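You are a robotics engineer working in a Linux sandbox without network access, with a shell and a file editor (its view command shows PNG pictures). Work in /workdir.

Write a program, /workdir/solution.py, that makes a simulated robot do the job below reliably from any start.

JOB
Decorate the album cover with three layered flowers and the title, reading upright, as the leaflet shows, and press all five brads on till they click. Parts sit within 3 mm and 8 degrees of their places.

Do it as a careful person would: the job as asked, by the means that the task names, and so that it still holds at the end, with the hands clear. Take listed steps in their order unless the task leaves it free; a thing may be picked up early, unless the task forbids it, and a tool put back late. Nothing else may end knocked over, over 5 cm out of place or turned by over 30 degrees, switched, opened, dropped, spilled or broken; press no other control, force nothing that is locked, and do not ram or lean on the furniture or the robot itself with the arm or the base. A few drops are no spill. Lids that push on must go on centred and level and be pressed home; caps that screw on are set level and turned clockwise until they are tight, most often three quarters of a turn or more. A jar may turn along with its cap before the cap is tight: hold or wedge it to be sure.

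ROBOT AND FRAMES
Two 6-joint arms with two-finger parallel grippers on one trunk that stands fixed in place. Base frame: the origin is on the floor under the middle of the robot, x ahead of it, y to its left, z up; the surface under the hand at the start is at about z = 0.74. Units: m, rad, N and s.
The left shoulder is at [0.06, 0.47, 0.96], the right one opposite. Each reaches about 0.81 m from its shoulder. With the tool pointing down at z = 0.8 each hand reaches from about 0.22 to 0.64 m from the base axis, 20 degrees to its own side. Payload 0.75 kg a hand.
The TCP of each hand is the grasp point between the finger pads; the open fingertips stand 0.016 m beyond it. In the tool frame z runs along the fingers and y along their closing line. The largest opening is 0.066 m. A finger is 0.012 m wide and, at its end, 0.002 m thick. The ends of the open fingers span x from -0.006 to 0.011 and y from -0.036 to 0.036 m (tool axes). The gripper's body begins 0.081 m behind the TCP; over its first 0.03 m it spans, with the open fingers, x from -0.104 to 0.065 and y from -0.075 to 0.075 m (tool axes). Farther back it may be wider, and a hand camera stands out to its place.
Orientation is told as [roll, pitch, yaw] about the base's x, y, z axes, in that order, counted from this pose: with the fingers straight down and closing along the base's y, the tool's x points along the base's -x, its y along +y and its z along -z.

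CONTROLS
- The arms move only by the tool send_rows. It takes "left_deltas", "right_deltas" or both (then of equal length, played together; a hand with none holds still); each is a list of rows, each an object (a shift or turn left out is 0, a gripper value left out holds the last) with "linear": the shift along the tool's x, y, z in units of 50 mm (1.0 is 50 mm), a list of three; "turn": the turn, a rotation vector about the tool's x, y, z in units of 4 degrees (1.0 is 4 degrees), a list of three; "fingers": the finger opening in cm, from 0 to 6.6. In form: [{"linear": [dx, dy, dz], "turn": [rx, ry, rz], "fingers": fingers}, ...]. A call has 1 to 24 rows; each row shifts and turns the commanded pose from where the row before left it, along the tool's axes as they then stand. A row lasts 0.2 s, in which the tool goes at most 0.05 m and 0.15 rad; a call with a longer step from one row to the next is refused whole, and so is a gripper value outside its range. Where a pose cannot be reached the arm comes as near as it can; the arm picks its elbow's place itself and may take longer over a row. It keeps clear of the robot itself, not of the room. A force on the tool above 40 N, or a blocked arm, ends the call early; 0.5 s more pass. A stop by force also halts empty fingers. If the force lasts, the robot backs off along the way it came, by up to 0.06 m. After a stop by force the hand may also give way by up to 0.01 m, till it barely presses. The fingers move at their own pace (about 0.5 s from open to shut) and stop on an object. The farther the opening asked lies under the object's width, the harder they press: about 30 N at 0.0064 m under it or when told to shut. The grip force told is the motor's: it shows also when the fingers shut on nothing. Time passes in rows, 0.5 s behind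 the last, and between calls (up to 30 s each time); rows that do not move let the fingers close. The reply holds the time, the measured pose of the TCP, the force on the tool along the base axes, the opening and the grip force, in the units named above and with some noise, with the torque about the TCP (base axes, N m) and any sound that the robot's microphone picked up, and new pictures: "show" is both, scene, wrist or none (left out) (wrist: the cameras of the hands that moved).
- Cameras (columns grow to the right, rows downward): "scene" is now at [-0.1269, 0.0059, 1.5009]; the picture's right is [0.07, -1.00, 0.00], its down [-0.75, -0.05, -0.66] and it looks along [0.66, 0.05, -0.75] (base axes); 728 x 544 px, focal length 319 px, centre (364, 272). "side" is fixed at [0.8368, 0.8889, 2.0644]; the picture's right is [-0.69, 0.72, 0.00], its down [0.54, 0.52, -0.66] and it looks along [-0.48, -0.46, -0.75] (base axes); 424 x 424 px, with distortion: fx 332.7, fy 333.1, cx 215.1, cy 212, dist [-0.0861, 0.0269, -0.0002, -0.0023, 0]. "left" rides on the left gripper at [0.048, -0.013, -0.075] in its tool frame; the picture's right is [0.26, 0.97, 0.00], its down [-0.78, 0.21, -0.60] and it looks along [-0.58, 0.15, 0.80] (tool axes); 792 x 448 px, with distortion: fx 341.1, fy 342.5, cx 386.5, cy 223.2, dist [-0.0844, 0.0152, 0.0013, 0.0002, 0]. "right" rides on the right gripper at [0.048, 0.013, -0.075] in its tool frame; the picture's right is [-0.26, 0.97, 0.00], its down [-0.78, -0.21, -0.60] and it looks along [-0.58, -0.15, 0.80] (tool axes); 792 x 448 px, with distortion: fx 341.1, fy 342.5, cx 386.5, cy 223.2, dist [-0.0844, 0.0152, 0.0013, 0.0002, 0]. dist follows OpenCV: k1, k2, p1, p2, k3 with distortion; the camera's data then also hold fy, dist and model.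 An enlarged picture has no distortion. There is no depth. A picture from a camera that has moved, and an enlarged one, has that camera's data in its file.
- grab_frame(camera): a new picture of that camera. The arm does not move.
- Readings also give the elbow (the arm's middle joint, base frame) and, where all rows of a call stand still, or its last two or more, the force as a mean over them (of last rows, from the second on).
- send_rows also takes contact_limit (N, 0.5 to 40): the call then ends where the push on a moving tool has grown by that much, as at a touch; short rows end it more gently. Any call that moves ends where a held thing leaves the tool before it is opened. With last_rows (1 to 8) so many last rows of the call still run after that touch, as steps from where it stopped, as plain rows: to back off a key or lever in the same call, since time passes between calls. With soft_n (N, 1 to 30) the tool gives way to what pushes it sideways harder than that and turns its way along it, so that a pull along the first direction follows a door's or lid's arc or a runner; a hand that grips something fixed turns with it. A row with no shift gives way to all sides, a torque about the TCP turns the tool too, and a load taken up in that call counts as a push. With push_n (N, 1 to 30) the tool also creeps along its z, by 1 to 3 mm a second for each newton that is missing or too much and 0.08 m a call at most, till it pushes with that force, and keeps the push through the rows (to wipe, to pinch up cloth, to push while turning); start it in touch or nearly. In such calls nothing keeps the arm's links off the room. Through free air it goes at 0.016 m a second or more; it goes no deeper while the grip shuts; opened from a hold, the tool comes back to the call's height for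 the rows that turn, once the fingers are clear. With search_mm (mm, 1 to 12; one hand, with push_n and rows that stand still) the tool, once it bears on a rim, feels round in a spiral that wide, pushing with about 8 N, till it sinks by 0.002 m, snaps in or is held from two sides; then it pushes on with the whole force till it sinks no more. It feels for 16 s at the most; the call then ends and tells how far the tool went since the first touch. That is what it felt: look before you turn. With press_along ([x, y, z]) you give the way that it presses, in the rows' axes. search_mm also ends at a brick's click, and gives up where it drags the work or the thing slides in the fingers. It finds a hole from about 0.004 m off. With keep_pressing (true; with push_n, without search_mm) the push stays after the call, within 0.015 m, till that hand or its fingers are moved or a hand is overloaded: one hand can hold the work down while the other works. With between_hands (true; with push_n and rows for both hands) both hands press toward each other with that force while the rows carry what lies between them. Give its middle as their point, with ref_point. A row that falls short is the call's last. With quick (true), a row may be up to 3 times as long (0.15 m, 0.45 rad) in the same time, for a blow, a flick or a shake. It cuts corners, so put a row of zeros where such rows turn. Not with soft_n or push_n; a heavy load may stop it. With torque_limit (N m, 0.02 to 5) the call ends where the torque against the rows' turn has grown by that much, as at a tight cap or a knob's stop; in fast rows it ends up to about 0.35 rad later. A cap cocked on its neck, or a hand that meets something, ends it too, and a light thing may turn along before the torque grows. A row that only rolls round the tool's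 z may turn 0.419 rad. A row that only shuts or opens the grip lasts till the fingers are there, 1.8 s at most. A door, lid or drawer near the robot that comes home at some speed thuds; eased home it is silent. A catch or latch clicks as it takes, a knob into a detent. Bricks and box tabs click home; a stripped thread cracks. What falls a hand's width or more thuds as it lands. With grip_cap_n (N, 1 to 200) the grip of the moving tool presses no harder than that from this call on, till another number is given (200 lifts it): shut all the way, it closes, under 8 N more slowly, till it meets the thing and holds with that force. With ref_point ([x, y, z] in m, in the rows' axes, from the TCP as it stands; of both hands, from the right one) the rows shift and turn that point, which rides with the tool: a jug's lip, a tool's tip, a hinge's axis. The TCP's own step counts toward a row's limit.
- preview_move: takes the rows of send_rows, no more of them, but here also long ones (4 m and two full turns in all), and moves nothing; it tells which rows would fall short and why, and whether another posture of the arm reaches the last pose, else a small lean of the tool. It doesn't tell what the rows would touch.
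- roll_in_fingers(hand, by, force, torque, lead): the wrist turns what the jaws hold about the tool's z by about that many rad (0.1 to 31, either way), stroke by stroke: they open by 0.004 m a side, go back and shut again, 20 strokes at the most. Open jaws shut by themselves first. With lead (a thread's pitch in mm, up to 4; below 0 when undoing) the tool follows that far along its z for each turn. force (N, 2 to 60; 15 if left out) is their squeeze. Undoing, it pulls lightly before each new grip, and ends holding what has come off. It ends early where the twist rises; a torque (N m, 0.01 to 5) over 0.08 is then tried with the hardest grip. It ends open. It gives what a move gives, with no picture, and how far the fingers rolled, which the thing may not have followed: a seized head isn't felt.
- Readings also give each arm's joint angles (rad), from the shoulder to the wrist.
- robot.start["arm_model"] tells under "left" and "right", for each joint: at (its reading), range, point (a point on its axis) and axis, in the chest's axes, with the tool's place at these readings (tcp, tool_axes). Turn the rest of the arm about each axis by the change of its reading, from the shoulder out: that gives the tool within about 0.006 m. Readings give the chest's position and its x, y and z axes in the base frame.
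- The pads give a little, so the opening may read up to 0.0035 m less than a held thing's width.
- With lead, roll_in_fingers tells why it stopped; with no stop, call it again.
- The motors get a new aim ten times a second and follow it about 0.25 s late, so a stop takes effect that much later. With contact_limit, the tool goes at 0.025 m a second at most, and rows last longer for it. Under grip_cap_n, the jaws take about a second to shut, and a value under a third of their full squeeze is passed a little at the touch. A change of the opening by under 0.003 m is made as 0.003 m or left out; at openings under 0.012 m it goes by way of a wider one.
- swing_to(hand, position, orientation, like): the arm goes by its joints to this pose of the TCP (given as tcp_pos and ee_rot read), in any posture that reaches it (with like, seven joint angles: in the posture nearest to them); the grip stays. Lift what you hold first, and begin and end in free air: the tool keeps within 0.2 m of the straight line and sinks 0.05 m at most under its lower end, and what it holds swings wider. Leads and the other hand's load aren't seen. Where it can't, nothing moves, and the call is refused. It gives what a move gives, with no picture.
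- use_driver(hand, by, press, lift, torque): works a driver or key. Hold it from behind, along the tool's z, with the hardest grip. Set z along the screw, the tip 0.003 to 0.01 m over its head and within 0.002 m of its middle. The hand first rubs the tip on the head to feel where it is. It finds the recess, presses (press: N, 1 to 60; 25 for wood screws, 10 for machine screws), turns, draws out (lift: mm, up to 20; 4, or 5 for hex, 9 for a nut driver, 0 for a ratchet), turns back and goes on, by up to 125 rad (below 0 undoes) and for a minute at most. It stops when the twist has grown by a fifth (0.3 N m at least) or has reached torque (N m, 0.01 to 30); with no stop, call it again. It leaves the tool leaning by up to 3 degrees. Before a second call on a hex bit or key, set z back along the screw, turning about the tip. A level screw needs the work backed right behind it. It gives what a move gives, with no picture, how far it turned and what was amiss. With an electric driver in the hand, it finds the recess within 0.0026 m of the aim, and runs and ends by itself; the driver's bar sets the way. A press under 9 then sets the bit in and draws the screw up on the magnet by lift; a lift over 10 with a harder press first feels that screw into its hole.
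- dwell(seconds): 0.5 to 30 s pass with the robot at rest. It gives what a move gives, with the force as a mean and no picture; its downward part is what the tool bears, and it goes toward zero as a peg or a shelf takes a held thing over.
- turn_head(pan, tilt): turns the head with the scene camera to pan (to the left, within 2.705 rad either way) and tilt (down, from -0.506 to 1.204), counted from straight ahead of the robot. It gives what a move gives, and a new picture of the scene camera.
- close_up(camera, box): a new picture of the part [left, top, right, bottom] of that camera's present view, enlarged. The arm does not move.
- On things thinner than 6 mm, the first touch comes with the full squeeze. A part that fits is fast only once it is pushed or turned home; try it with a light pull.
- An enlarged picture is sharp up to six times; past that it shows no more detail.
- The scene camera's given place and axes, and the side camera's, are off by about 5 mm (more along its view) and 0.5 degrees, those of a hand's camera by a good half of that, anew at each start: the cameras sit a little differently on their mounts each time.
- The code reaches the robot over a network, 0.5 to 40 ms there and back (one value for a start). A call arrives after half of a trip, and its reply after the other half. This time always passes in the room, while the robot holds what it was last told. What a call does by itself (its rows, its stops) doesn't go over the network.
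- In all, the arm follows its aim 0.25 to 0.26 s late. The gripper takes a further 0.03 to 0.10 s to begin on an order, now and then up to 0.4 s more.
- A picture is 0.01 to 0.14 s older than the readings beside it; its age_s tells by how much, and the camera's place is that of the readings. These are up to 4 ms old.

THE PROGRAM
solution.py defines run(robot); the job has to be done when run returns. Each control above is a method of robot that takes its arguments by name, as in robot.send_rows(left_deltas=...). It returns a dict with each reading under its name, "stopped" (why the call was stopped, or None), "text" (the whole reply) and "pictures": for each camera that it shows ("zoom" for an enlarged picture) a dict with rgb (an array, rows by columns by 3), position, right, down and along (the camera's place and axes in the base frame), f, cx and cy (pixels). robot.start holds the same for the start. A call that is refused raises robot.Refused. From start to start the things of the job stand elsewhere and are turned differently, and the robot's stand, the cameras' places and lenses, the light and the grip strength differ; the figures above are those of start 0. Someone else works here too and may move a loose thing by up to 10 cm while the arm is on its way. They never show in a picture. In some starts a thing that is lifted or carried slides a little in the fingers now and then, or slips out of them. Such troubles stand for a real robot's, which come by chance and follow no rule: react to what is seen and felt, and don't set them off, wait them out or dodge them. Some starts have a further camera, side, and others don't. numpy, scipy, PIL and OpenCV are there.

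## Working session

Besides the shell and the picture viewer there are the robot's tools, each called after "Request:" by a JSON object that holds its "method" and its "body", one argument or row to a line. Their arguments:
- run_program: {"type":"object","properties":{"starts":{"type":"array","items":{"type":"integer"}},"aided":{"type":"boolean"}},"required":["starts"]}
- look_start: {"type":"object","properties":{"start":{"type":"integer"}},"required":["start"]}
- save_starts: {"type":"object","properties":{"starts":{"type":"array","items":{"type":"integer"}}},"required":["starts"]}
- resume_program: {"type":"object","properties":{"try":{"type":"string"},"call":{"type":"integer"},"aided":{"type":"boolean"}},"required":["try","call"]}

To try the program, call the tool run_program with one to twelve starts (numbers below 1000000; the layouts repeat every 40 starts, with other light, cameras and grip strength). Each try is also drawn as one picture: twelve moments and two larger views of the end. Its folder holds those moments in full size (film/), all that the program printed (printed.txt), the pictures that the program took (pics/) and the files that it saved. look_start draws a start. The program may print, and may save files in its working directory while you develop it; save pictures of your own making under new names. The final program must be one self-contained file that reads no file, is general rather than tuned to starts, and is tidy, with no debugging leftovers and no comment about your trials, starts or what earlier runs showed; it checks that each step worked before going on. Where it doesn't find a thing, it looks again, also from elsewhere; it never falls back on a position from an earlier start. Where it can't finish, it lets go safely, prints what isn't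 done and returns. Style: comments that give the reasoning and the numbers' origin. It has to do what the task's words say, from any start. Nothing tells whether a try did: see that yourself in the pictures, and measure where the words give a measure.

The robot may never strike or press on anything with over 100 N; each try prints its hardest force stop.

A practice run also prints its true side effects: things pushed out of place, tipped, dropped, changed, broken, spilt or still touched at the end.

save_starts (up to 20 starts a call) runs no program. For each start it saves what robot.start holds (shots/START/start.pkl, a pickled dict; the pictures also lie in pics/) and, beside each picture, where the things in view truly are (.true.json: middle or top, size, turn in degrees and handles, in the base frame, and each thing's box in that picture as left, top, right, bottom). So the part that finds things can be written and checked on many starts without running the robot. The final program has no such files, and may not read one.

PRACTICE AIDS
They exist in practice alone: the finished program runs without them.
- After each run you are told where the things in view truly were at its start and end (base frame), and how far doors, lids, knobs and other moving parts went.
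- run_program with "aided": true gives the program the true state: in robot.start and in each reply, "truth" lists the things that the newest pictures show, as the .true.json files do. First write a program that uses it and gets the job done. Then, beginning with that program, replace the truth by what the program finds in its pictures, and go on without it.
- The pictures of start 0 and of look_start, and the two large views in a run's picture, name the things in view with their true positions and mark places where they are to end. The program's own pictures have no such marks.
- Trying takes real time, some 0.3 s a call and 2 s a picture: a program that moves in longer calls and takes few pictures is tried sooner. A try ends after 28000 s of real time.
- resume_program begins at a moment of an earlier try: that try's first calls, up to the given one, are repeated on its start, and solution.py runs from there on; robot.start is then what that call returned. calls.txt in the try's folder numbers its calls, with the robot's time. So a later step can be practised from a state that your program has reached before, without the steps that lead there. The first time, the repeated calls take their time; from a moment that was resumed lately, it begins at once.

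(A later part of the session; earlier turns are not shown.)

View /workdir/view/end36b.png

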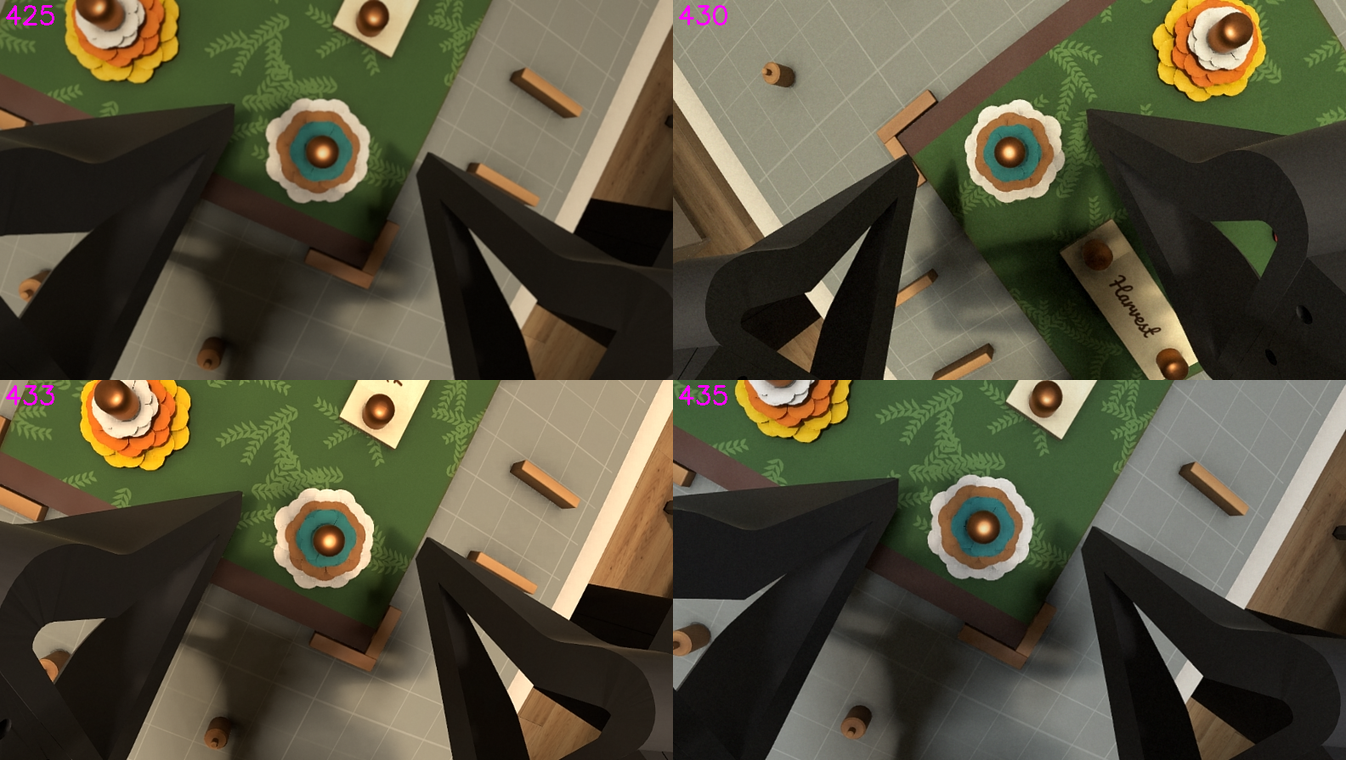

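Request:
{"method": "run_program", "body": {
  "starts": [436,437,438,439,440,441,442,443,444,445,446,461]
}}

```text
start 436: the program ran to its end; ended at 903 s after 583 calls; force stops 0; side effects: none; picture: runs/037_start436/film.png
truly, at the start (base frame, m): large paper rosette middle [0.495, 0.245, 0.772], turned -90.0 degrees; large paper rosette middle [0.315, 0.245, 0.772], turned -90.0 degrees; large paper rosette middle [0.405, 0.245, 0.772], turned -90.0 degrees; medium paper rosette middle [0.315, 0.155, 0.772], turned -90.0 degrees; medium paper rosette middle [0.405, 0.155, 0.772], turned -90.0 degrees; medium paper rosette middle [0.495, 0.155, 0.772], turned -90.0 degrees; small paper rosette middle [0.405, -0.27, 0.772], turned -90.0 degrees; small paper rosette middle [0.495, -0.27, 0.772], turned -90.0 degrees; small paper rosette middle [0.315, -0.27, 0.772], turned -90.0 degrees; title plate middle [0.3, -0.02, 0.77], turned -90.0 degrees; copper brad middle [0.412, -0.165, 0.763], turned -73.0 degrees; copper brad middle [0.426, -0.228, 0.763], turned 38.0 degrees; copper brad middle [0.266, -0.317, 0.763], turned 177.0 degrees; copper brad middle [0.543, -0.272, 0.763], turned 20.0 degrees; copper brad middle [0.294, -0.24, 0.763], turned 116.0 degrees; cover project board middle [0.415, -0.02, 0.757], turned -90.0 degrees
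truly, at the end (base frame, m): large paper rosette middle [0.4, 0.037, 0.763], turned -89.0 degrees; large paper rosette middle [0.504, 0.025, 0.763], turned -90.0 degrees; large paper rosette middle [0.509, -0.076, 0.763], turned -91.0 degrees; medium paper rosette middle [0.4, 0.037, 0.768], turned -90.0 degrees; medium paper rosette middle [0.504, 0.024, 0.768], turned -90.0 degrees; medium paper rosette middle [0.509, -0.076, 0.768], turned -91.0 degrees; small paper rosette middle [0.399, 0.037, 0.772], turned -92.0 degrees; small paper rosette middle [0.504, 0.024, 0.772], turned -90.0 degrees; small paper rosette middle [0.509, -0.076, 0.772], turned -87.0 degrees; title plate middle [0.404, -0.066, 0.763], turned -90.0 degrees; copper brad middle [0.509, -0.076, 0.78], turned -69.0 degrees; copper brad middle [0.399, 0.037, 0.78], turned 19.0 degrees; copper brad middle [0.404, -0.103, 0.77], turned 170.0 degrees; copper brad middle [0.504, 0.024, 0.78], turned -6.0 degrees; copper brad middle [0.404, -0.029, 0.77], turned 84.0 degrees; cloth middle [0.624, 0.483, 0.746], its own corners [[0.486, 0.585, 0.743], [0.485, 0.378, 0.745], [0.775, 0.403, 0.741], [0.762, 0.541, 0.741]], 59% lying open
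Looking again: the fingers have missed the large red rosette.

start 437: the program ran to its end; ended at 824 s after 531 calls; force stops 0; side effects: none; picture: runs/037_start437/film.png
truly, at the start (base frame, m): large paper rosette middle [0.495, 0.195, 0.772], turned -90.0 degrees; large paper rosette middle [0.315, 0.195, 0.772], turned -90.0 degrees; large paper rosette middle [0.405, 0.195, 0.772], turned -90.0 degrees; medium paper rosette middle [0.315, 0.105, 0.772], turned -90.0 degrees; medium paper rosette middle [0.405, 0.105, 0.772], turned -90.0 degrees; medium paper rosette middle [0.495, 0.105, 0.772], turned -90.0 degrees; small paper rosette middle [0.405, -0.32, 0.772], turned -90.0 degrees; small paper rosette middle [0.495, -0.32, 0.772], turned -90.0 degrees; small paper rosette middle [0.315, -0.32, 0.772], turned -90.0 degrees; title plate middle [0.3, -0.07, 0.77], turned -90.0 degrees; copper brad middle [0.349, -0.196, 0.763], turned -129.0 degrees; copper brad middle [0.364, -0.288, 0.763], turned -46.0 degrees; cover project board middle [0.415, -0.07, 0.757], turned -90.0 degrees; fern album cover middle [0.455, -0.07, 0.769], turned -90.0 degrees; flower cover leaflet middle [0.719, -0.016, 0.873], turned -92.0 degrees
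truly, at the end (base frame, m): large paper rosette middle [0.399, -0.012, 0.763], turned -90.0 degrees; large paper rosette middle [0.505, -0.025, 0.763], turned -89.0 degrees; large paper rosette middle [0.51, -0.125, 0.763], turned -90.0 degrees; medium paper rosette middle [0.399, -0.012, 0.768], turned -89.0 degrees; medium paper rosette middle [0.504, -0.026, 0.768], turned -88.0 degrees; medium paper rosette middle [0.51, -0.125, 0.768], turned -90.0 degrees; small paper rosette middle [0.4, -0.013, 0.772], turned -90.0 degrees; small paper rosette middle [0.504, -0.026, 0.772], turned -90.0 degrees; small paper rosette middle [0.51, -0.126, 0.772], turned -89.0 degrees; title plate middle [0.405, -0.115, 0.763], turned -90.0 degrees; copper brad middle [0.405, -0.152, 0.77], turned -134.0 degrees; copper brad middle [0.51, -0.125, 0.78], turned -27.0 degrees; copper brad middle [0.405, -0.078, 0.77], turned -157.0 degrees; copper brad middle [0.505, -0.025, 0.78], turned -92.0 degrees; copper brad middle [0.4, -0.012, 0.78], turned 148.0 degrees; cloth middle [0.624, 0.433, 0.746], its own corners [[0.486, 0.535, 0.743], [0.485, 0.328, 0.745], [0.775, 0.353, 0.741], [0.761, 0.492, 0.741]], 59% lying open

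start 438: the program ran to its end; ended at 984 s after 604 calls; force stops 0; side effects: none; picture: runs/037_start438/film.png
truly, at the start (base frame, m): large paper rosette middle [0.545, 0.245, 0.772], turned -90.0 degrees; large paper rosette middle [0.365, 0.245, 0.772], turned -90.0 degrees; large paper rosette middle [0.455, 0.245, 0.772], turned -90.0 degrees; medium paper rosette middle [0.365, 0.155, 0.772], turned -90.0 degrees; medium paper rosette middle [0.455, 0.155, 0.772], turned -90.0 degrees; medium paper rosette middle [0.545, 0.155, 0.772], turned -90.0 degrees; small paper rosette middle [0.455, -0.27, 0.772], turned -90.0 degrees; small paper rosette middle [0.545, -0.27, 0.772], turned -90.0 degrees; small paper rosette middle [0.365, -0.27, 0.772], turned -90.0 degrees; title plate middle [0.35, -0.02, 0.77], turned -90.0 degrees; copper brad middle [0.355, -0.294, 0.763], turned 85.0 degrees; copper brad middle [0.647, -0.092, 0.745], turned 4.0 degrees; copper brad middle [0.618, -0.308, 0.763], turned 125.0 degrees; copper brad middle [0.463, -0.237, 0.763], turned -42.0 degrees; cover project board middle [0.465, -0.02, 0.757], turned -90.0 degrees; fern album cover middle [0.505, -0.02, 0.769], turned -90.0 degrees
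truly, at the end (base frame, m): large paper rosette middle [0.449, 0.037, 0.763], turned -89.0 degrees; large paper rosette middle [0.554, 0.025, 0.763], turned -90.0 degrees; large paper rosette middle [0.559, -0.076, 0.763], turned -90.0 degrees; medium paper rosette middle [0.449, 0.038, 0.768], turned -89.0 degrees; medium paper rosette middle [0.554, 0.025, 0.768], turned -91.0 degrees; medium paper rosette middle [0.559, -0.075, 0.768], turned -90.0 degrees; small paper rosette middle [0.449, 0.037, 0.772], turned -92.0 degrees; small paper rosette middle [0.554, 0.024, 0.772], turned -91.0 degrees; small paper rosette middle [0.56, -0.076, 0.772], turned -89.0 degrees; title plate middle [0.454, -0.066, 0.763], turned -90.0 degrees; copper brad middle [0.554, 0.025, 0.78], turned -15.0 degrees; copper brad middle [0.454, -0.028, 0.77], turned -167.0 degrees; copper brad middle [0.455, -0.102, 0.77], turned -26.0 degrees; copper brad middle [0.56, -0.075, 0.78], turned 144.0 degrees; copper brad middle [0.449, 0.038, 0.78], turned 10.0 degrees; cloth middle [0.674, 0.483, 0.746], its own corners [[0.536, 0.586, 0.743], [0.535, 0.378, 0.745], [0.825, 0.403, 0.741], [0.811, 0.542, 0.741]], 59% lying open

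start 439: the program ran to its end; ended at 851 s after 562 calls; force stops 0; side effects: none; picture: runs/037_start439/film.png
truly, at the start (base frame, m): large paper rosette middle [0.545, 0.195, 0.772], turned -90.0 degrees; large paper rosette middle [0.365, 0.195, 0.772], turned -90.0 degrees; large paper rosette middle [0.455, 0.195, 0.772], turned -90.0 degrees; medium paper rosette middle [0.365, 0.105, 0.772], turned -90.0 degrees; medium paper rosette middle [0.455, 0.105, 0.772], turned -90.0 degrees; medium paper rosette middle [0.545, 0.105, 0.772], turned -90.0 degrees; small paper rosette middle [0.455, -0.32, 0.772], turned -90.0 degrees; small paper rosette middle [0.545, -0.32, 0.772], turned -90.0 degrees; small paper rosette middle [0.365, -0.32, 0.772], turned -90.0 degrees; title plate middle [0.35, -0.07, 0.77], turned -90.0 degrees; copper brad middle [0.36, -0.288, 0.763], turned -41.0 degrees; copper brad middle [0.457, -0.286, 0.763], turned 11.0 degrees; copper brad middle [0.38, -0.24, 0.763], turned -117.0 degrees; copper brad middle [0.547, -0.29, 0.763], turned 167.0 degrees; copper brad middle [0.341, -0.211, 0.763], turned 87.0 degrees; cover project board middle [0.465, -0.07, 0.757], turned -90.0 degrees
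truly, at the end (base frame, m): large paper rosette middle [0.45, -0.012, 0.763], turned -90.0 degrees; large paper rosette middle [0.554, -0.025, 0.763], turned -90.0 degrees; large paper rosette middle [0.56, -0.125, 0.763], turned -90.0 degrees; medium paper rosette middle [0.449, -0.012, 0.768], turned -90.0 degrees; medium paper rosette middle [0.554, -0.025, 0.768], turned -89.0 degrees; medium paper rosette middle [0.56, -0.125, 0.768], turned -90.0 degrees; small paper rosette middle [0.45, -0.013, 0.772], turned -92.0 degrees; small paper rosette middle [0.554, -0.026, 0.772], turned -90.0 degrees; small paper rosette middle [0.559, -0.126, 0.772], turned -92.0 degrees; title plate middle [0.454, -0.116, 0.763], turned -90.0 degrees; copper brad middle [0.454, -0.152, 0.77], turned -25.0 degrees; copper brad middle [0.56, -0.125, 0.78], turned 16.0 degrees; copper brad middle [0.45, -0.012, 0.78], turned -149.0 degrees; copper brad middle [0.555, -0.025, 0.78], turned 136.0 degrees; copper brad middle [0.455, -0.078, 0.77], turned 63.0 degrees; cloth middle [0.674, 0.433, 0.746], its own corners [[0.536, 0.535, 0.743], [0.535, 0.328, 0.745], [0.825, 0.353, 0.741], [0.812, 0.491, 0.741]], 59% lying open

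start 440: the program ran to its end; ended at 1054 s after 644 calls; force stops 0; side effects: none; picture: runs/037_start440/film.png
truly, at the start (base frame, m): large paper rosette middle [0.545, 0.295, 0.772], turned -90.0 degrees; large paper rosette middle [0.365, 0.295, 0.772], turned -90.0 degrees; large paper rosette middle [0.455, 0.295, 0.772], turned -90.0 degrees; medium paper rosette middle [0.365, 0.205, 0.772], turned -90.0 degrees; medium paper rosette middle [0.455, 0.205, 0.772], turned -90.0 degrees; medium paper rosette middle [0.545, 0.205, 0.772], turned -90.0 degrees; small paper rosette middle [0.455, -0.22, 0.772], turned -90.0 degrees; small paper rosette middle [0.545, -0.22, 0.772], turned -90.0 degrees; small paper rosette middle [0.365, -0.22, 0.772], turned -90.0 degrees; title plate middle [0.35, 0.03, 0.77], turned -90.0 degrees; copper brad middle [0.448, -0.151, 0.763], turned 9.0 degrees; copper brad middle [0.649, -0.185, 0.745], turned 51.0 degrees; copper brad middle [0.323, -0.156, 0.763], turned -159.0 degrees; copper brad middle [0.392, -0.179, 0.763], turned 116.0 degrees; copper brad middle [0.577, -0.156, 0.763], turned -54.0 degrees; cover project board middle [0.465, 0.03, 0.757], turned -90.0 degrees
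truly, at the end (base frame, m): large paper rosette middle [0.449, 0.087, 0.763], turned -89.0 degrees; large paper rosette middle [0.555, 0.074, 0.763], turned -90.0 degrees; large paper rosette middle [0.56, -0.026, 0.763], turned -90.0 degrees; medium paper rosette middle [0.449, 0.088, 0.768], turned -89.0 degrees; medium paper rosette middle [0.554, 0.075, 0.768], turned -91.0 degrees; medium paper rosette middle [0.559, -0.025, 0.768], turned -92.0 degrees; small paper rosette middle [0.45, 0.087, 0.772], turned -91.0 degrees; small paper rosette middle [0.554, 0.075, 0.772], turned -90.0 degrees; small paper rosette middle [0.559, -0.026, 0.772], turned -91.0 degrees; title plate middle [0.454, -0.016, 0.763], turned -90.0 degrees; copper brad middle [0.449, 0.087, 0.78], turned 111.0 degrees; copper brad middle [0.454, -0.053, 0.77], turned 92.0 degrees; copper brad middle [0.554, 0.074, 0.78], turned -120.0 degrees; copper brad middle [0.454, 0.021, 0.77], turned 179.0 degrees; copper brad middle [0.559, -0.026, 0.78], turned -23.0 degrees; cloth middle [0.674, 0.533, 0.746], its own corners [[0.536, 0.635, 0.743], [0.535, 0.428, 0.745], [0.825, 0.453, 0.741], [0.812, 0.591, 0.741]], 59% lying open

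start 441: the program ran to its end; ended at 902 s after 575 calls; force stops 0; side effects: none; picture: runs/037_start441/film.png
truly, at the start (base frame, m): large paper rosette middle [0.545, 0.245, 0.772], turned -90.0 degrees; large paper rosette middle [0.365, 0.245, 0.772], turned -90.0 degrees; large paper rosette middle [0.455, 0.245, 0.772], turned -90.0 degrees; medium paper rosette middle [0.365, 0.155, 0.772], turned -90.0 degrees; medium paper rosette middle [0.455, 0.155, 0.772], turned -90.0 degrees; medium paper rosette middle [0.545, 0.155, 0.772], turned -90.0 degrees; small paper rosette middle [0.455, -0.27, 0.772], turned -90.0 degrees; small paper rosette middle [0.545, -0.27, 0.772], turned -90.0 degrees; small paper rosette middle [0.365, -0.27, 0.772], turned -90.0 degrees; title plate middle [0.35, -0.02, 0.77], turned -90.0 degrees; copper brad middle [0.401, -0.182, 0.763], turned 8.0 degrees; copper brad middle [0.592, -0.284, 0.763], turned -34.0 degrees; copper brad middle [0.319, -0.119, 0.763], turned 26.0 degrees; copper brad middle [0.566, -0.246, 0.763], turned 0.0 degrees; copper brad middle [0.377, -0.105, 0.763], turned -166.0 degrees; cover project board middle [0.465, -0.02, 0.757], turned -90.0 degrees
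truly, at the end (base frame, m): large paper rosette middle [0.449, 0.037, 0.763], turned -89.0 degrees; large paper rosette middle [0.555, 0.024, 0.763], turned -90.0 degrees; large paper rosette middle [0.56, -0.076, 0.763], turned -91.0 degrees; medium paper rosette middle [0.449, 0.038, 0.768], turned -91.0 degrees; medium paper rosette middle [0.555, 0.025, 0.768], turned -88.0 degrees; medium paper rosette middle [0.559, -0.075, 0.768], turned -90.0 degrees; small paper rosette middle [0.45, 0.037, 0.772], turned -91.0 degrees; small paper rosette middle [0.555, 0.024, 0.772], turned -88.0 degrees; small paper rosette middle [0.56, -0.076, 0.772], turned -89.0 degrees; title plate middle [0.454, -0.066, 0.763], turned -90.0 degrees; copper brad middle [0.454, -0.103, 0.77], turned 8.0 degrees; copper brad middle [0.559, -0.076, 0.78], turned -8.0 degrees; copper brad middle [0.554, 0.024, 0.78], turned 44.0 degrees; copper brad middle [0.449, 0.037, 0.78], turned 15.0 degrees; copper brad middle [0.454, -0.029, 0.77], turned -144.0 degrees; cloth middle [0.674, 0.483, 0.746], its own corners [[0.536, 0.585, 0.743], [0.535, 0.378, 0.745], [0.825, 0.403, 0.741], [0.812, 0.541, 0.741]], 59% lying open

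start 442: the program ran to its end; ended at 929 s after 597 calls; force stops 0; side effects: none; picture: runs/037_start442/film.png
truly, at the start (base frame, m): large paper rosette middle [0.545, 0.345, 0.772], turned -90.0 degrees; large paper rosette middle [0.365, 0.345, 0.772], turned -90.0 degrees; large paper rosette middle [0.455, 0.345, 0.772], turned -90.0 degrees; medium paper rosette middle [0.365, 0.255, 0.772], turned -90.0 degrees; medium paper rosette middle [0.455, 0.255, 0.772], turned -90.0 degrees; medium paper rosette middle [0.545, 0.255, 0.772], turned -90.0 degrees; small paper rosette middle [0.455, -0.17, 0.772], turned -90.0 degrees; small paper rosette middle [0.545, -0.17, 0.772], turned -90.0 degrees; small paper rosette middle [0.365, -0.17, 0.772], turned -90.0 degrees; title plate middle [0.35, 0.08, 0.77], turned -90.0 degrees; copper brad middle [0.547, -0.047, 0.763], turned -80.0 degrees; copper brad middle [0.312, -0.231, 0.763], turned 83.0 degrees; copper brad middle [0.626, -0.153, 0.763], turned -109.0 degrees; copper brad middle [0.357, -0.059, 0.763], turned 81.0 degrees; copper brad middle [0.494, -0.106, 0.763], turned -19.0 degrees; cover project board middle [0.465, 0.08, 0.757], turned -90.0 degrees
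truly, at the end (base frame, m): large paper rosette middle [0.449, 0.138, 0.763], turned -89.0 degrees; large paper rosette middle [0.555, 0.124, 0.763], turned -89.0 degrees; large paper rosette middle [0.559, 0.024, 0.763], turned -90.0 degrees; medium paper rosette middle [0.449, 0.138, 0.768], turned -89.0 degrees; medium paper rosette middle [0.554, 0.125, 0.768], turned -89.0 degrees; medium paper rosette middle [0.559, 0.024, 0.768], turned -90.0 degrees; small paper rosette middle [0.449, 0.138, 0.772], turned -89.0 degrees; small paper rosette middle [0.555, 0.125, 0.772], turned -91.0 degrees; small paper rosette middle [0.56, 0.025, 0.772], turned -89.0 degrees; title plate middle [0.454, 0.035, 0.763], turned -90.0 degrees; copper brad middle [0.559, 0.025, 0.78], turned -54.0 degrees; copper brad middle [0.449, 0.138, 0.78], turned 148.0 degrees; copper brad middle [0.454, -0.002, 0.77], turned -107.0 degrees; copper brad middle [0.554, 0.125, 0.78], turned 106.0 degrees; copper brad middle [0.454, 0.072, 0.77], turned 27.0 degrees; cloth middle [0.674, 0.583, 0.746], its own corners [[0.536, 0.685, 0.743], [0.535, 0.478, 0.745], [0.825, 0.503, 0.741], [0.812, 0.641, 0.741]], 59% lying open
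Looking again: the brad 4 is no longer where it was seen.

start 443: the program ran to its end; ended at 904 s after 592 calls; force stops 0; side effects: none; picture: runs/037_start443/film.png
truly, at the start (base frame, m): large paper rosette middle [0.595, 0.195, 0.772], turned -90.0 degrees; large paper rosette middle [0.415, 0.195, 0.772], turned -90.0 degrees; large paper rosette middle [0.505, 0.195, 0.772], turned -90.0 degrees; medium paper rosette middle [0.415, 0.105, 0.772], turned -90.0 degrees; medium paper rosette middle [0.505, 0.105, 0.772], turned -90.0 degrees; medium paper rosette middle [0.595, 0.105, 0.772], turned -90.0 degrees; small paper rosette middle [0.505, -0.32, 0.772], turned -90.0 degrees; small paper rosette middle [0.595, -0.32, 0.772], turned -90.0 degrees; small paper rosette middle [0.415, -0.32, 0.772], turned -90.0 degrees; title plate middle [0.4, -0.07, 0.77], turned -90.0 degrees; copper brad middle [0.547, -0.277, 0.763], turned -24.0 degrees; copper brad middle [0.371, -0.166, 0.763], turned 97.0 degrees; copper brad middle [0.379, -0.346, 0.763], turned -171.0 degrees; copper brad middle [0.638, -0.373, 0.763], turned -135.0 degrees; copper brad middle [0.38, -0.303, 0.763], turned 6.0 degrees; cover project board middle [0.515, -0.07, 0.757], turned -90.0 degrees
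truly, at the end (base frame, m): large paper rosette middle [0.499, -0.013, 0.763], turned -90.0 degrees; large paper rosette middle [0.604, -0.026, 0.763], turned -90.0 degrees; large paper rosette middle [0.609, -0.126, 0.763], turned -91.0 degrees; medium paper rosette middle [0.499, -0.013, 0.768], turned -91.0 degrees; medium paper rosette middle [0.605, -0.025, 0.768], turned -90.0 degrees; medium paper rosette middle [0.609, -0.126, 0.768], turned -89.0 degrees; small paper rosette middle [0.499, -0.012, 0.772], turned -90.0 degrees; small paper rosette middle [0.604, -0.026, 0.772], turned -89.0 degrees; small paper rosette middle [0.609, -0.126, 0.772], turned -89.0 degrees; title plate middle [0.504, -0.116, 0.763], turned -90.0 degrees; copper brad middle [0.499, -0.013, 0.78], turned 13.0 degrees; copper brad middle [0.604, -0.026, 0.78], turned -164.0 degrees; copper brad middle [0.504, -0.153, 0.77], turned -120.0 degrees; copper brad middle [0.609, -0.126, 0.78], turned -99.0 degrees; copper brad middle [0.504, -0.079, 0.77], turned 77.0 degrees; cloth middle [0.724, 0.433, 0.746], its own corners [[0.586, 0.535, 0.743], [0.585, 0.328, 0.745], [0.875, 0.353, 0.741], [0.862, 0.491, 0.741]], 59% lying open

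start 444: the program ran to its end; ended at 976 s after 645 calls; force stops 0; side effects: none; picture: runs/037_start444/film.png
truly, at the start (base frame, m): large paper rosette middle [0.595, 0.345, 0.772], turned -90.0 degrees; large paper rosette middle [0.415, 0.345, 0.772], turned -90.0 degrees; large paper rosette middle [0.505, 0.345, 0.772], turned -90.0 degrees; medium paper rosette middle [0.415, 0.255, 0.772], turned -90.0 degrees; medium paper rosette middle [0.505, 0.255, 0.772], turned -90.0 degrees; medium paper rosette middle [0.595, 0.255, 0.772], turned -90.0 degrees; small paper rosette middle [0.505, -0.17, 0.772], turned -90.0 degrees; small paper rosette middle [0.595, -0.17, 0.772], turned -90.0 degrees; small paper rosette middle [0.415, -0.17, 0.772], turned -90.0 degrees; title plate middle [0.4, 0.08, 0.77], turned -90.0 degrees; copper brad middle [0.402, -0.212, 0.763], turned 90.0 degrees; copper brad middle [0.352, -0.2, 0.763], turned 114.0 degrees; copper brad middle [0.639, -0.23, 0.763], turned 122.0 degrees; copper brad middle [0.563, -0.042, 0.763], turned 1.0 degrees; copper brad middle [0.499, -0.146, 0.763], turned -168.0 degrees; cover project board middle [0.515, 0.08, 0.757], turned -90.0 degrees
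truly, at the end (base frame, m): large paper rosette middle [0.5, 0.138, 0.763], turned -90.0 degrees; large paper rosette middle [0.604, 0.125, 0.763], turned -91.0 degrees; large paper rosette middle [0.61, 0.025, 0.763], turned -91.0 degrees; medium paper rosette middle [0.5, 0.138, 0.768], turned -90.0 degrees; medium paper rosette middle [0.605, 0.125, 0.768], turned -89.0 degrees; medium paper rosette middle [0.609, 0.024, 0.768], turned -91.0 degrees; small paper rosette middle [0.604, 0.125, 0.772], turned -91.0 degrees; small paper rosette middle [0.609, 0.025, 0.772], turned -90.0 degrees; title plate middle [0.504, 0.035, 0.763], turned -90.0 degrees; copper brad middle [0.504, 0.072, 0.77], turned -174.0 degrees; copper brad middle [0.604, 0.125, 0.78], turned -168.0 degrees; copper brad middle [0.609, 0.025, 0.78], turned 36.0 degrees; copper brad middle [0.505, -0.002, 0.77], turned -108.0 degrees
Looking again: the brad 1 is no longer where it was seen.

start 445: the program ran to its end; ended at 953 s after 576 calls; force stops 0; side effects: none; picture: runs/037_start445/film.png
truly, at the start (base frame, m): large paper rosette middle [0.595, 0.245, 0.772], turned -90.0 degrees; large paper rosette middle [0.415, 0.245, 0.772], turned -90.0 degrees; large paper rosette middle [0.505, 0.245, 0.772], turned -90.0 degrees; medium paper rosette middle [0.415, 0.155, 0.772], turned -90.0 degrees; medium paper rosette middle [0.505, 0.155, 0.772], turned -90.0 degrees; medium paper rosette middle [0.595, 0.155, 0.772], turned -90.0 degrees; small paper rosette middle [0.505, -0.27, 0.772], turned -90.0 degrees; small paper rosette middle [0.595, -0.27, 0.772], turned -90.0 degrees; small paper rosette middle [0.415, -0.27, 0.772], turned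 -90.0 degrees; title plate middle [0.4, -0.02, 0.77], turned -90.0 degrees; copper brad middle [0.42, -0.109, 0.763], turned -69.0 degrees; copper brad middle [0.366, -0.133, 0.763], turned -159.0 degrees; copper brad middle [0.49, -0.156, 0.763], turned 36.0 degrees; copper brad middle [0.647, -0.306, 0.763], turned 4.0 degrees; copper brad middle [0.641, -0.206, 0.763], turned -135.0 degrees; cover project board middle [0.515, -0.02, 0.757], turned -90.0 degrees
truly, at the end (base frame, m): large paper rosette middle [0.499, 0.038, 0.763], turned -89.0 degrees; large paper rosette middle [0.604, 0.025, 0.763], turned -89.0 degrees; large paper rosette middle [0.609, -0.076, 0.763], turned -91.0 degrees; medium paper rosette middle [0.499, 0.038, 0.768], turned -90.0 degrees; medium paper rosette middle [0.604, 0.025, 0.768], turned -87.0 degrees; medium paper rosette middle [0.609, -0.075, 0.768], turned -91.0 degrees; small paper rosette middle [0.499, 0.037, 0.772], turned -90.0 degrees; small paper rosette middle [0.605, 0.024, 0.772], turned -91.0 degrees; small paper rosette middle [0.609, -0.076, 0.772], turned -89.0 degrees; title plate middle [0.504, -0.066, 0.763], turned -90.0 degrees; copper brad middle [0.504, -0.103, 0.77], turned -67.0 degrees; copper brad middle [0.604, 0.024, 0.78], turned -143.0 degrees; copper brad middle [0.504, -0.029, 0.77], turned 55.0 degrees; copper brad middle [0.499, 0.037, 0.78], turned 81.0 degrees; cloth middle [0.724, 0.483, 0.746], its own corners [[0.586, 0.585, 0.743], [0.585, 0.378, 0.745], [0.875, 0.403, 0.741], [0.862, 0.541, 0.741]], 59% lying open
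Looking again: the brad 5 is no longer where it was seen.

start 446: the program ran to its end; ended at 928 s after 607 calls; force stops 0; side effects: none; picture: runs/037_start446/film.png
truly, at the start (base frame, m): large paper rosette middle [0.595, 0.345, 0.772], turned -90.0 degrees; large paper rosette middle [0.415, 0.345, 0.772], turned -90.0 degrees; large paper rosette middle [0.505, 0.345, 0.772], turned -90.0 degrees; medium paper rosette middle [0.415, 0.255, 0.772], turned -90.0 degrees; medium paper rosette middle [0.505, 0.255, 0.772], turned -90.0 degrees; medium paper rosette middle [0.595, 0.255, 0.772], turned -90.0 degrees; small paper rosette middle [0.505, -0.17, 0.772], turned -90.0 degrees; small paper rosette middle [0.595, -0.17, 0.772], turned -90.0 degrees; small paper rosette middle [0.415, -0.17, 0.772], turned -90.0 degrees; title plate middle [0.4, 0.08, 0.77], turned -90.0 degrees; copper brad middle [0.37, -0.073, 0.763], turned -85.0 degrees; copper brad middle [0.421, -0.022, 0.763], turned 170.0 degrees; copper brad middle [0.383, -0.234, 0.763], turned 54.0 degrees; copper brad middle [0.653, -0.197, 0.763], turned 158.0 degrees; copper brad middle [0.476, -0.142, 0.763], turned -102.0 degrees; cover project board middle [0.515, 0.08, 0.757], turned -90.0 degrees
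truly, at the end (base frame, m): large paper rosette middle [0.499, 0.138, 0.763], turned -89.0 degrees; large paper rosette middle [0.604, 0.125, 0.763], turned -90.0 degrees; large paper rosette middle [0.609, 0.025, 0.763], turned -90.0 degrees; medium paper rosette middle [0.5, 0.137, 0.768], turned -141.0 degrees; medium paper rosette middle [0.604, 0.125, 0.768], turned -89.0 degrees; medium paper rosette middle [0.61, 0.025, 0.768], turned -89.0 degrees; small paper rosette middle [0.499, 0.138, 0.772], turned -90.0 degrees; small paper rosette middle [0.604, 0.125, 0.772], turned -90.0 degrees; small paper rosette middle [0.61, 0.024, 0.772], turned -89.0 degrees; title plate middle [0.504, 0.035, 0.763], turned -90.0 degrees; copper brad middle [0.604, 0.125, 0.78], turned -56.0 degrees; copper brad middle [0.609, 0.025, 0.78], turned 149.0 degrees; copper brad middle [0.499, 0.138, 0.78], turned 113.0 degrees; copper brad middle [0.504, 0.072, 0.77], turned 167.0 degrees; copper brad middle [0.504, -0.002, 0.77], turned -73.0 degrees

start 461: the program ran to its end; ended at 1163 s after 656 calls; force stops 0; side effects: none; picture: runs/037_start461/film.png
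truly, at the start (base frame, m): large paper rosette middle [0.545, 0.245, 0.772], turned -90.0 degrees; large paper rosette middle [0.365, 0.245, 0.772], turned -90.0 degrees; large paper rosette middle [0.455, 0.245, 0.772], turned -90.0 degrees; medium paper rosette middle [0.365, 0.155, 0.772], turned -90.0 degrees; medium paper rosette middle [0.455, 0.155, 0.772], turned -90.0 degrees; medium paper rosette middle [0.545, 0.155, 0.772], turned -90.0 degrees; small paper rosette middle [0.455, -0.27, 0.772], turned -90.0 degrees; small paper rosette middle [0.545, -0.27, 0.772], turned -90.0 degrees; small paper rosette middle [0.365, -0.27, 0.772], turned -90.0 degrees; title plate middle [0.35, -0.02, 0.77], turned -90.0 degrees; copper brad middle [0.386, -0.146, 0.763], turned 154.0 degrees; copper brad middle [0.645, -0.092, 0.745], turned 61.0 degrees; copper brad middle [0.344, -0.347, 0.763], turned -1.0 degrees; copper brad middle [0.338, -0.121, 0.763], turned 106.0 degrees; copper brad middle [0.647, -0.295, 0.745], turned -112.0 degrees; cover project board middle [0.465, -0.02, 0.757], turned -90.0 degrees
truly, at the end (base frame, m): large paper rosette middle [0.449, 0.037, 0.763], turned -89.0 degrees; large paper rosette middle [0.555, 0.025, 0.763], turned -88.0 degrees; large paper rosette middle [0.56, -0.076, 0.763], turned -91.0 degrees; medium paper rosette middle [0.449, 0.038, 0.768], turned -90.0 degrees; medium paper rosette middle [0.554, 0.024, 0.768], turned -88.0 degrees; medium paper rosette middle [0.56, -0.076, 0.768], turned -90.0 degrees; small paper rosette middle [0.449, 0.038, 0.772], turned -91.0 degrees; small paper rosette middle [0.554, 0.025, 0.772], turned -89.0 degrees; small paper rosette middle [0.56, -0.076,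 0.772], turned -90.0 degrees; title plate middle [0.454, -0.066, 0.763], turned -90.0 degrees; copper brad middle [0.56, -0.075, 0.78], turned -87.0 degrees; copper brad middle [0.455, -0.102, 0.77], turned 37.0 degrees; copper brad middle [0.45, 0.038, 0.78], turned -73.0 degrees; copper brad middle [0.555, 0.025, 0.78], turned 128.0 degrees; copper brad middle [0.455, -0.028, 0.77], turned -40.0 degrees; cloth middle [0.674, 0.483, 0.746], its own corners [[0.536, 0.585, 0.743], [0.535, 0.378, 0.745], [0.825, 0.403, 0.741], [0.812, 0.541, 0.741]], 59% lying open
```

```bash
cd /workdir; cmp solution.py dev/final_036.py && echo same; wc -l solution.py; python3 -m py_compile solution.py && echo ok; ls runs | tail -15; for s in 444 445; do echo == $s; ls runs/037_start$s/pics/*.png | sort -V | tail -12; done; cat dev/tile.py
```

```text
same
1805 solution.py
ok
036_start433
036_start434
036_start435
037_start436
037_start437
037_start438
037_start439
037_start440
037_start441
037_start442
037_start443
037_start444
037_start445
037_start446
037_start461
== 444
runs/037_start444/pics/659_right.png
runs/037_start444/pics/663_right.png
runs/037_start444/pics/665_right.png
runs/037_start444/pics/679_left.png
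runs/037_start444/pics/681_left.png
runs/037_start444/pics/683_left.png
runs/037_start444/pics/685_left.png
runs/037_start444/pics/687_left.png
runs/037_start444/pics/689_left.png
runs/037_start444/pics/691_left.png
runs/037_start444/pics/693_left.png
runs/037_start444/pics/695_left.png
== 445
runs/037_start445/pics/583_right.png
runs/037_start445/pics/587_right.png
runs/037_start445/pics/589_right.png
runs/037_start445/pics/606_left.png
runs/037_start445/pics/608_left.png
runs/037_start445/pics/610_left.png
runs/037_start445/pics/612_left.png
runs/037_start445/pics/614_left.png
runs/037_start445/pics/616_left.png
runs/037_start445/pics/621_right.png
runs/037_start445/pics/623_right.png
runs/037_start445/pics/625_right.png
import sys
from PIL import Image
def tile(files,out,cols=2,scale=1.0):
    ims=[Image.open(f).convert('RGB') if isinstance(f,str) else Image.fromarray(f) for f in files]
    ims=[i.resize((int(i.width*scale),int(i.height*scale)),Image.LANCZOS) for i in ims]
    w=max(i.width for i in ims);h=max(i.height for i in ims)
    W=Image.new('RGB',(cols*w,((len(ims)+cols-1)//cols)*h))
    for k,i in enumerate(ims): W.paste(i,((k%cols)*w,(k//cols)*h))
    W.save(out)
if __name__=='__main__':
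    tile(sys.argv[4:],sys.argv[1],int(sys.argv[2]),float(sys.argv[3]))
```

```bash
cd /workdir; for s in 444 445; do python3 dev/tile.py dev/last_check_$s.png 3 0.8 $(ls runs/037_start$s/pics/*.png | sort -V | tail -9); echo == $s; tail -25 runs/037_start$s/printed.txt; ls runs/037_start$s; done
```

```text
== 444
Looking again: the brad 1 is no longer where it was seen.
calls.txt
film
film.png
pics
printed.txt
solution.py
== 445
Looking again: the brad 5 is no longer where it was seen.
calls.txt
film
film.png
pics
printed.txt
solution.py
```

View /workdir/dev/last_check_444.png

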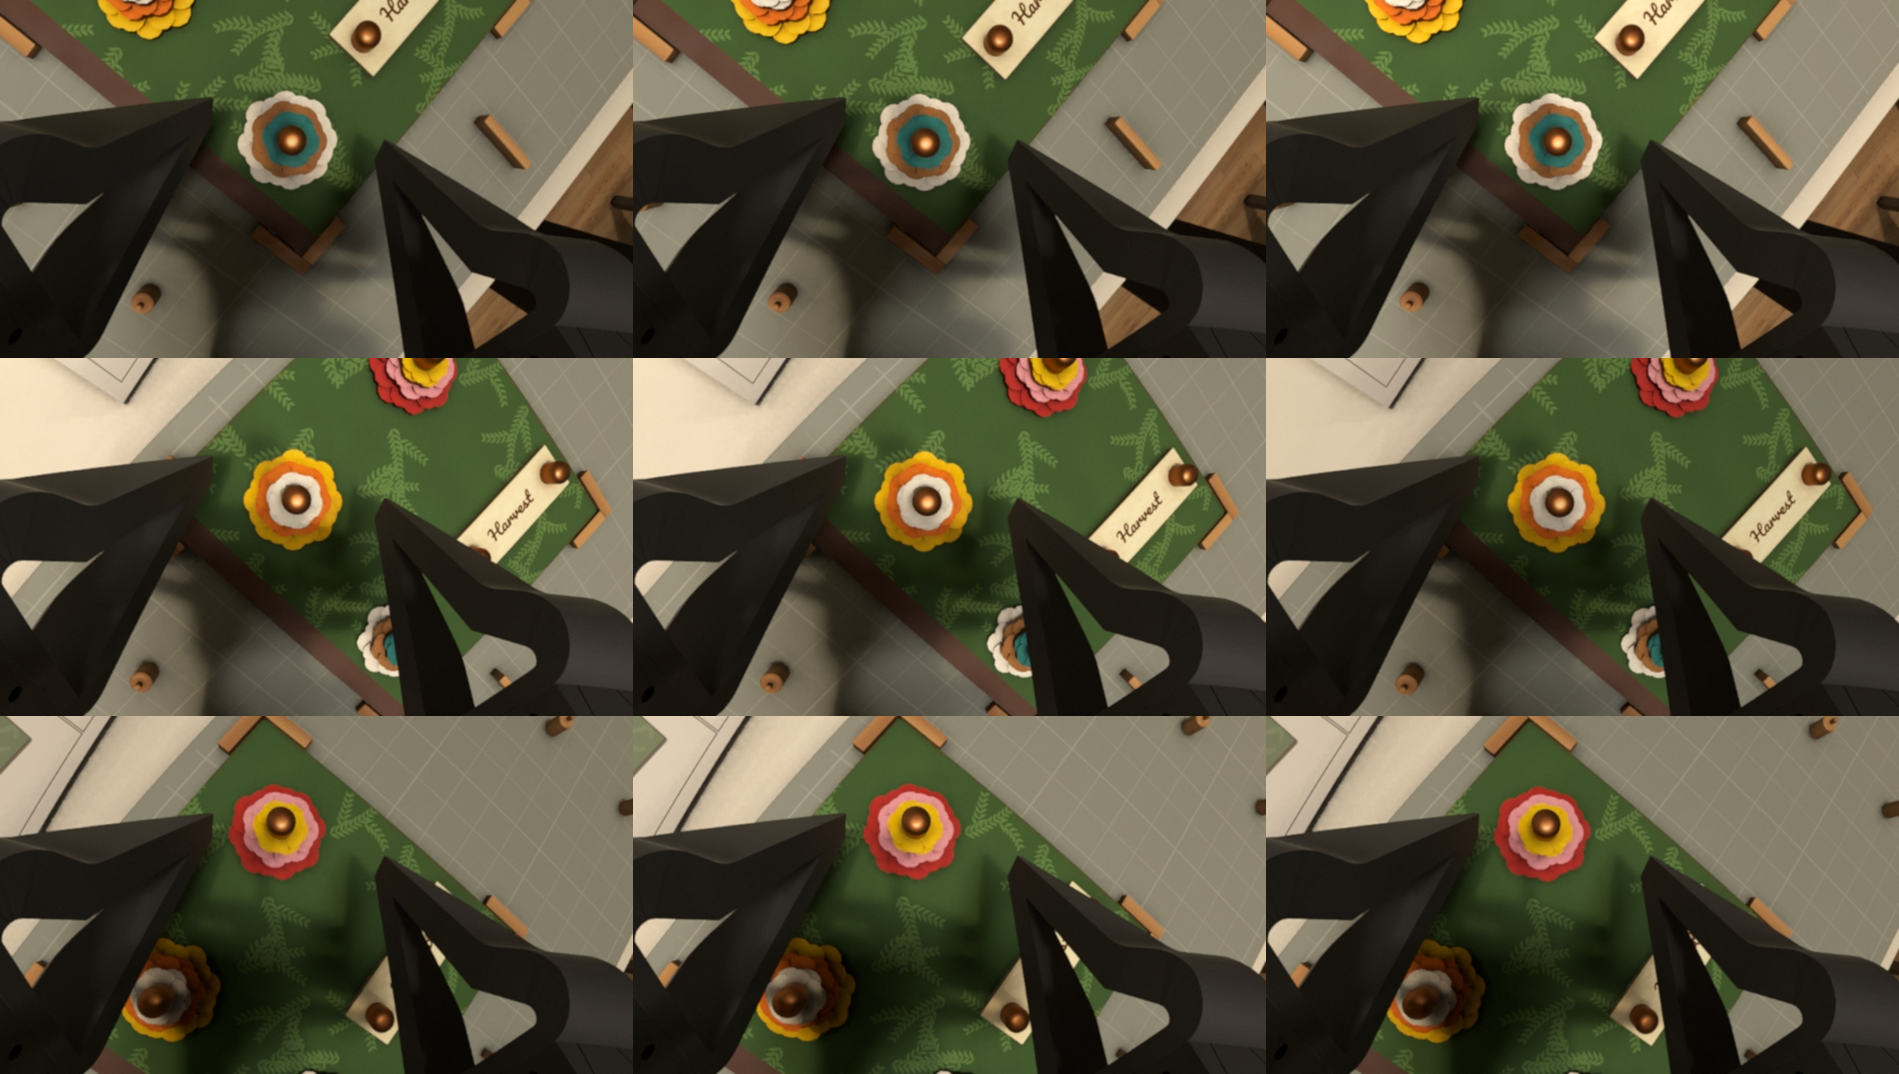

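View /workdir/dev/last_check_445.png

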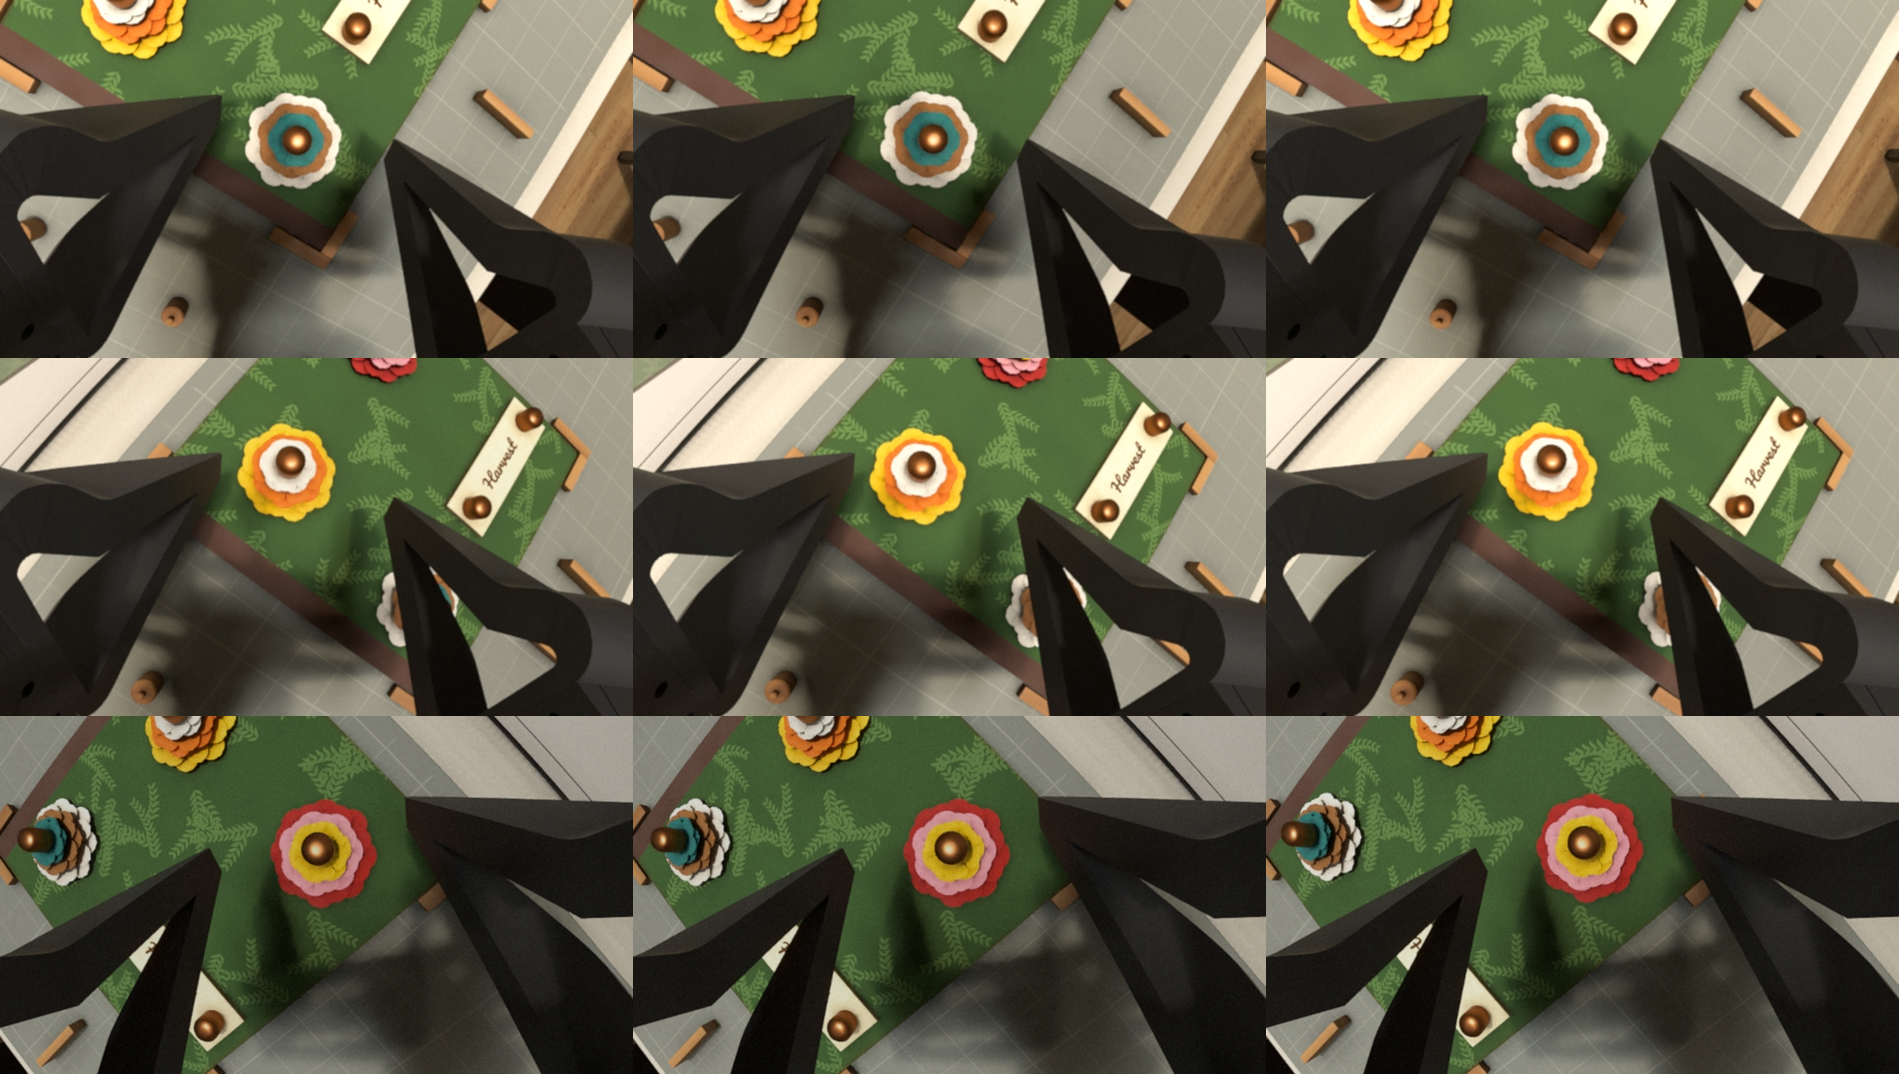

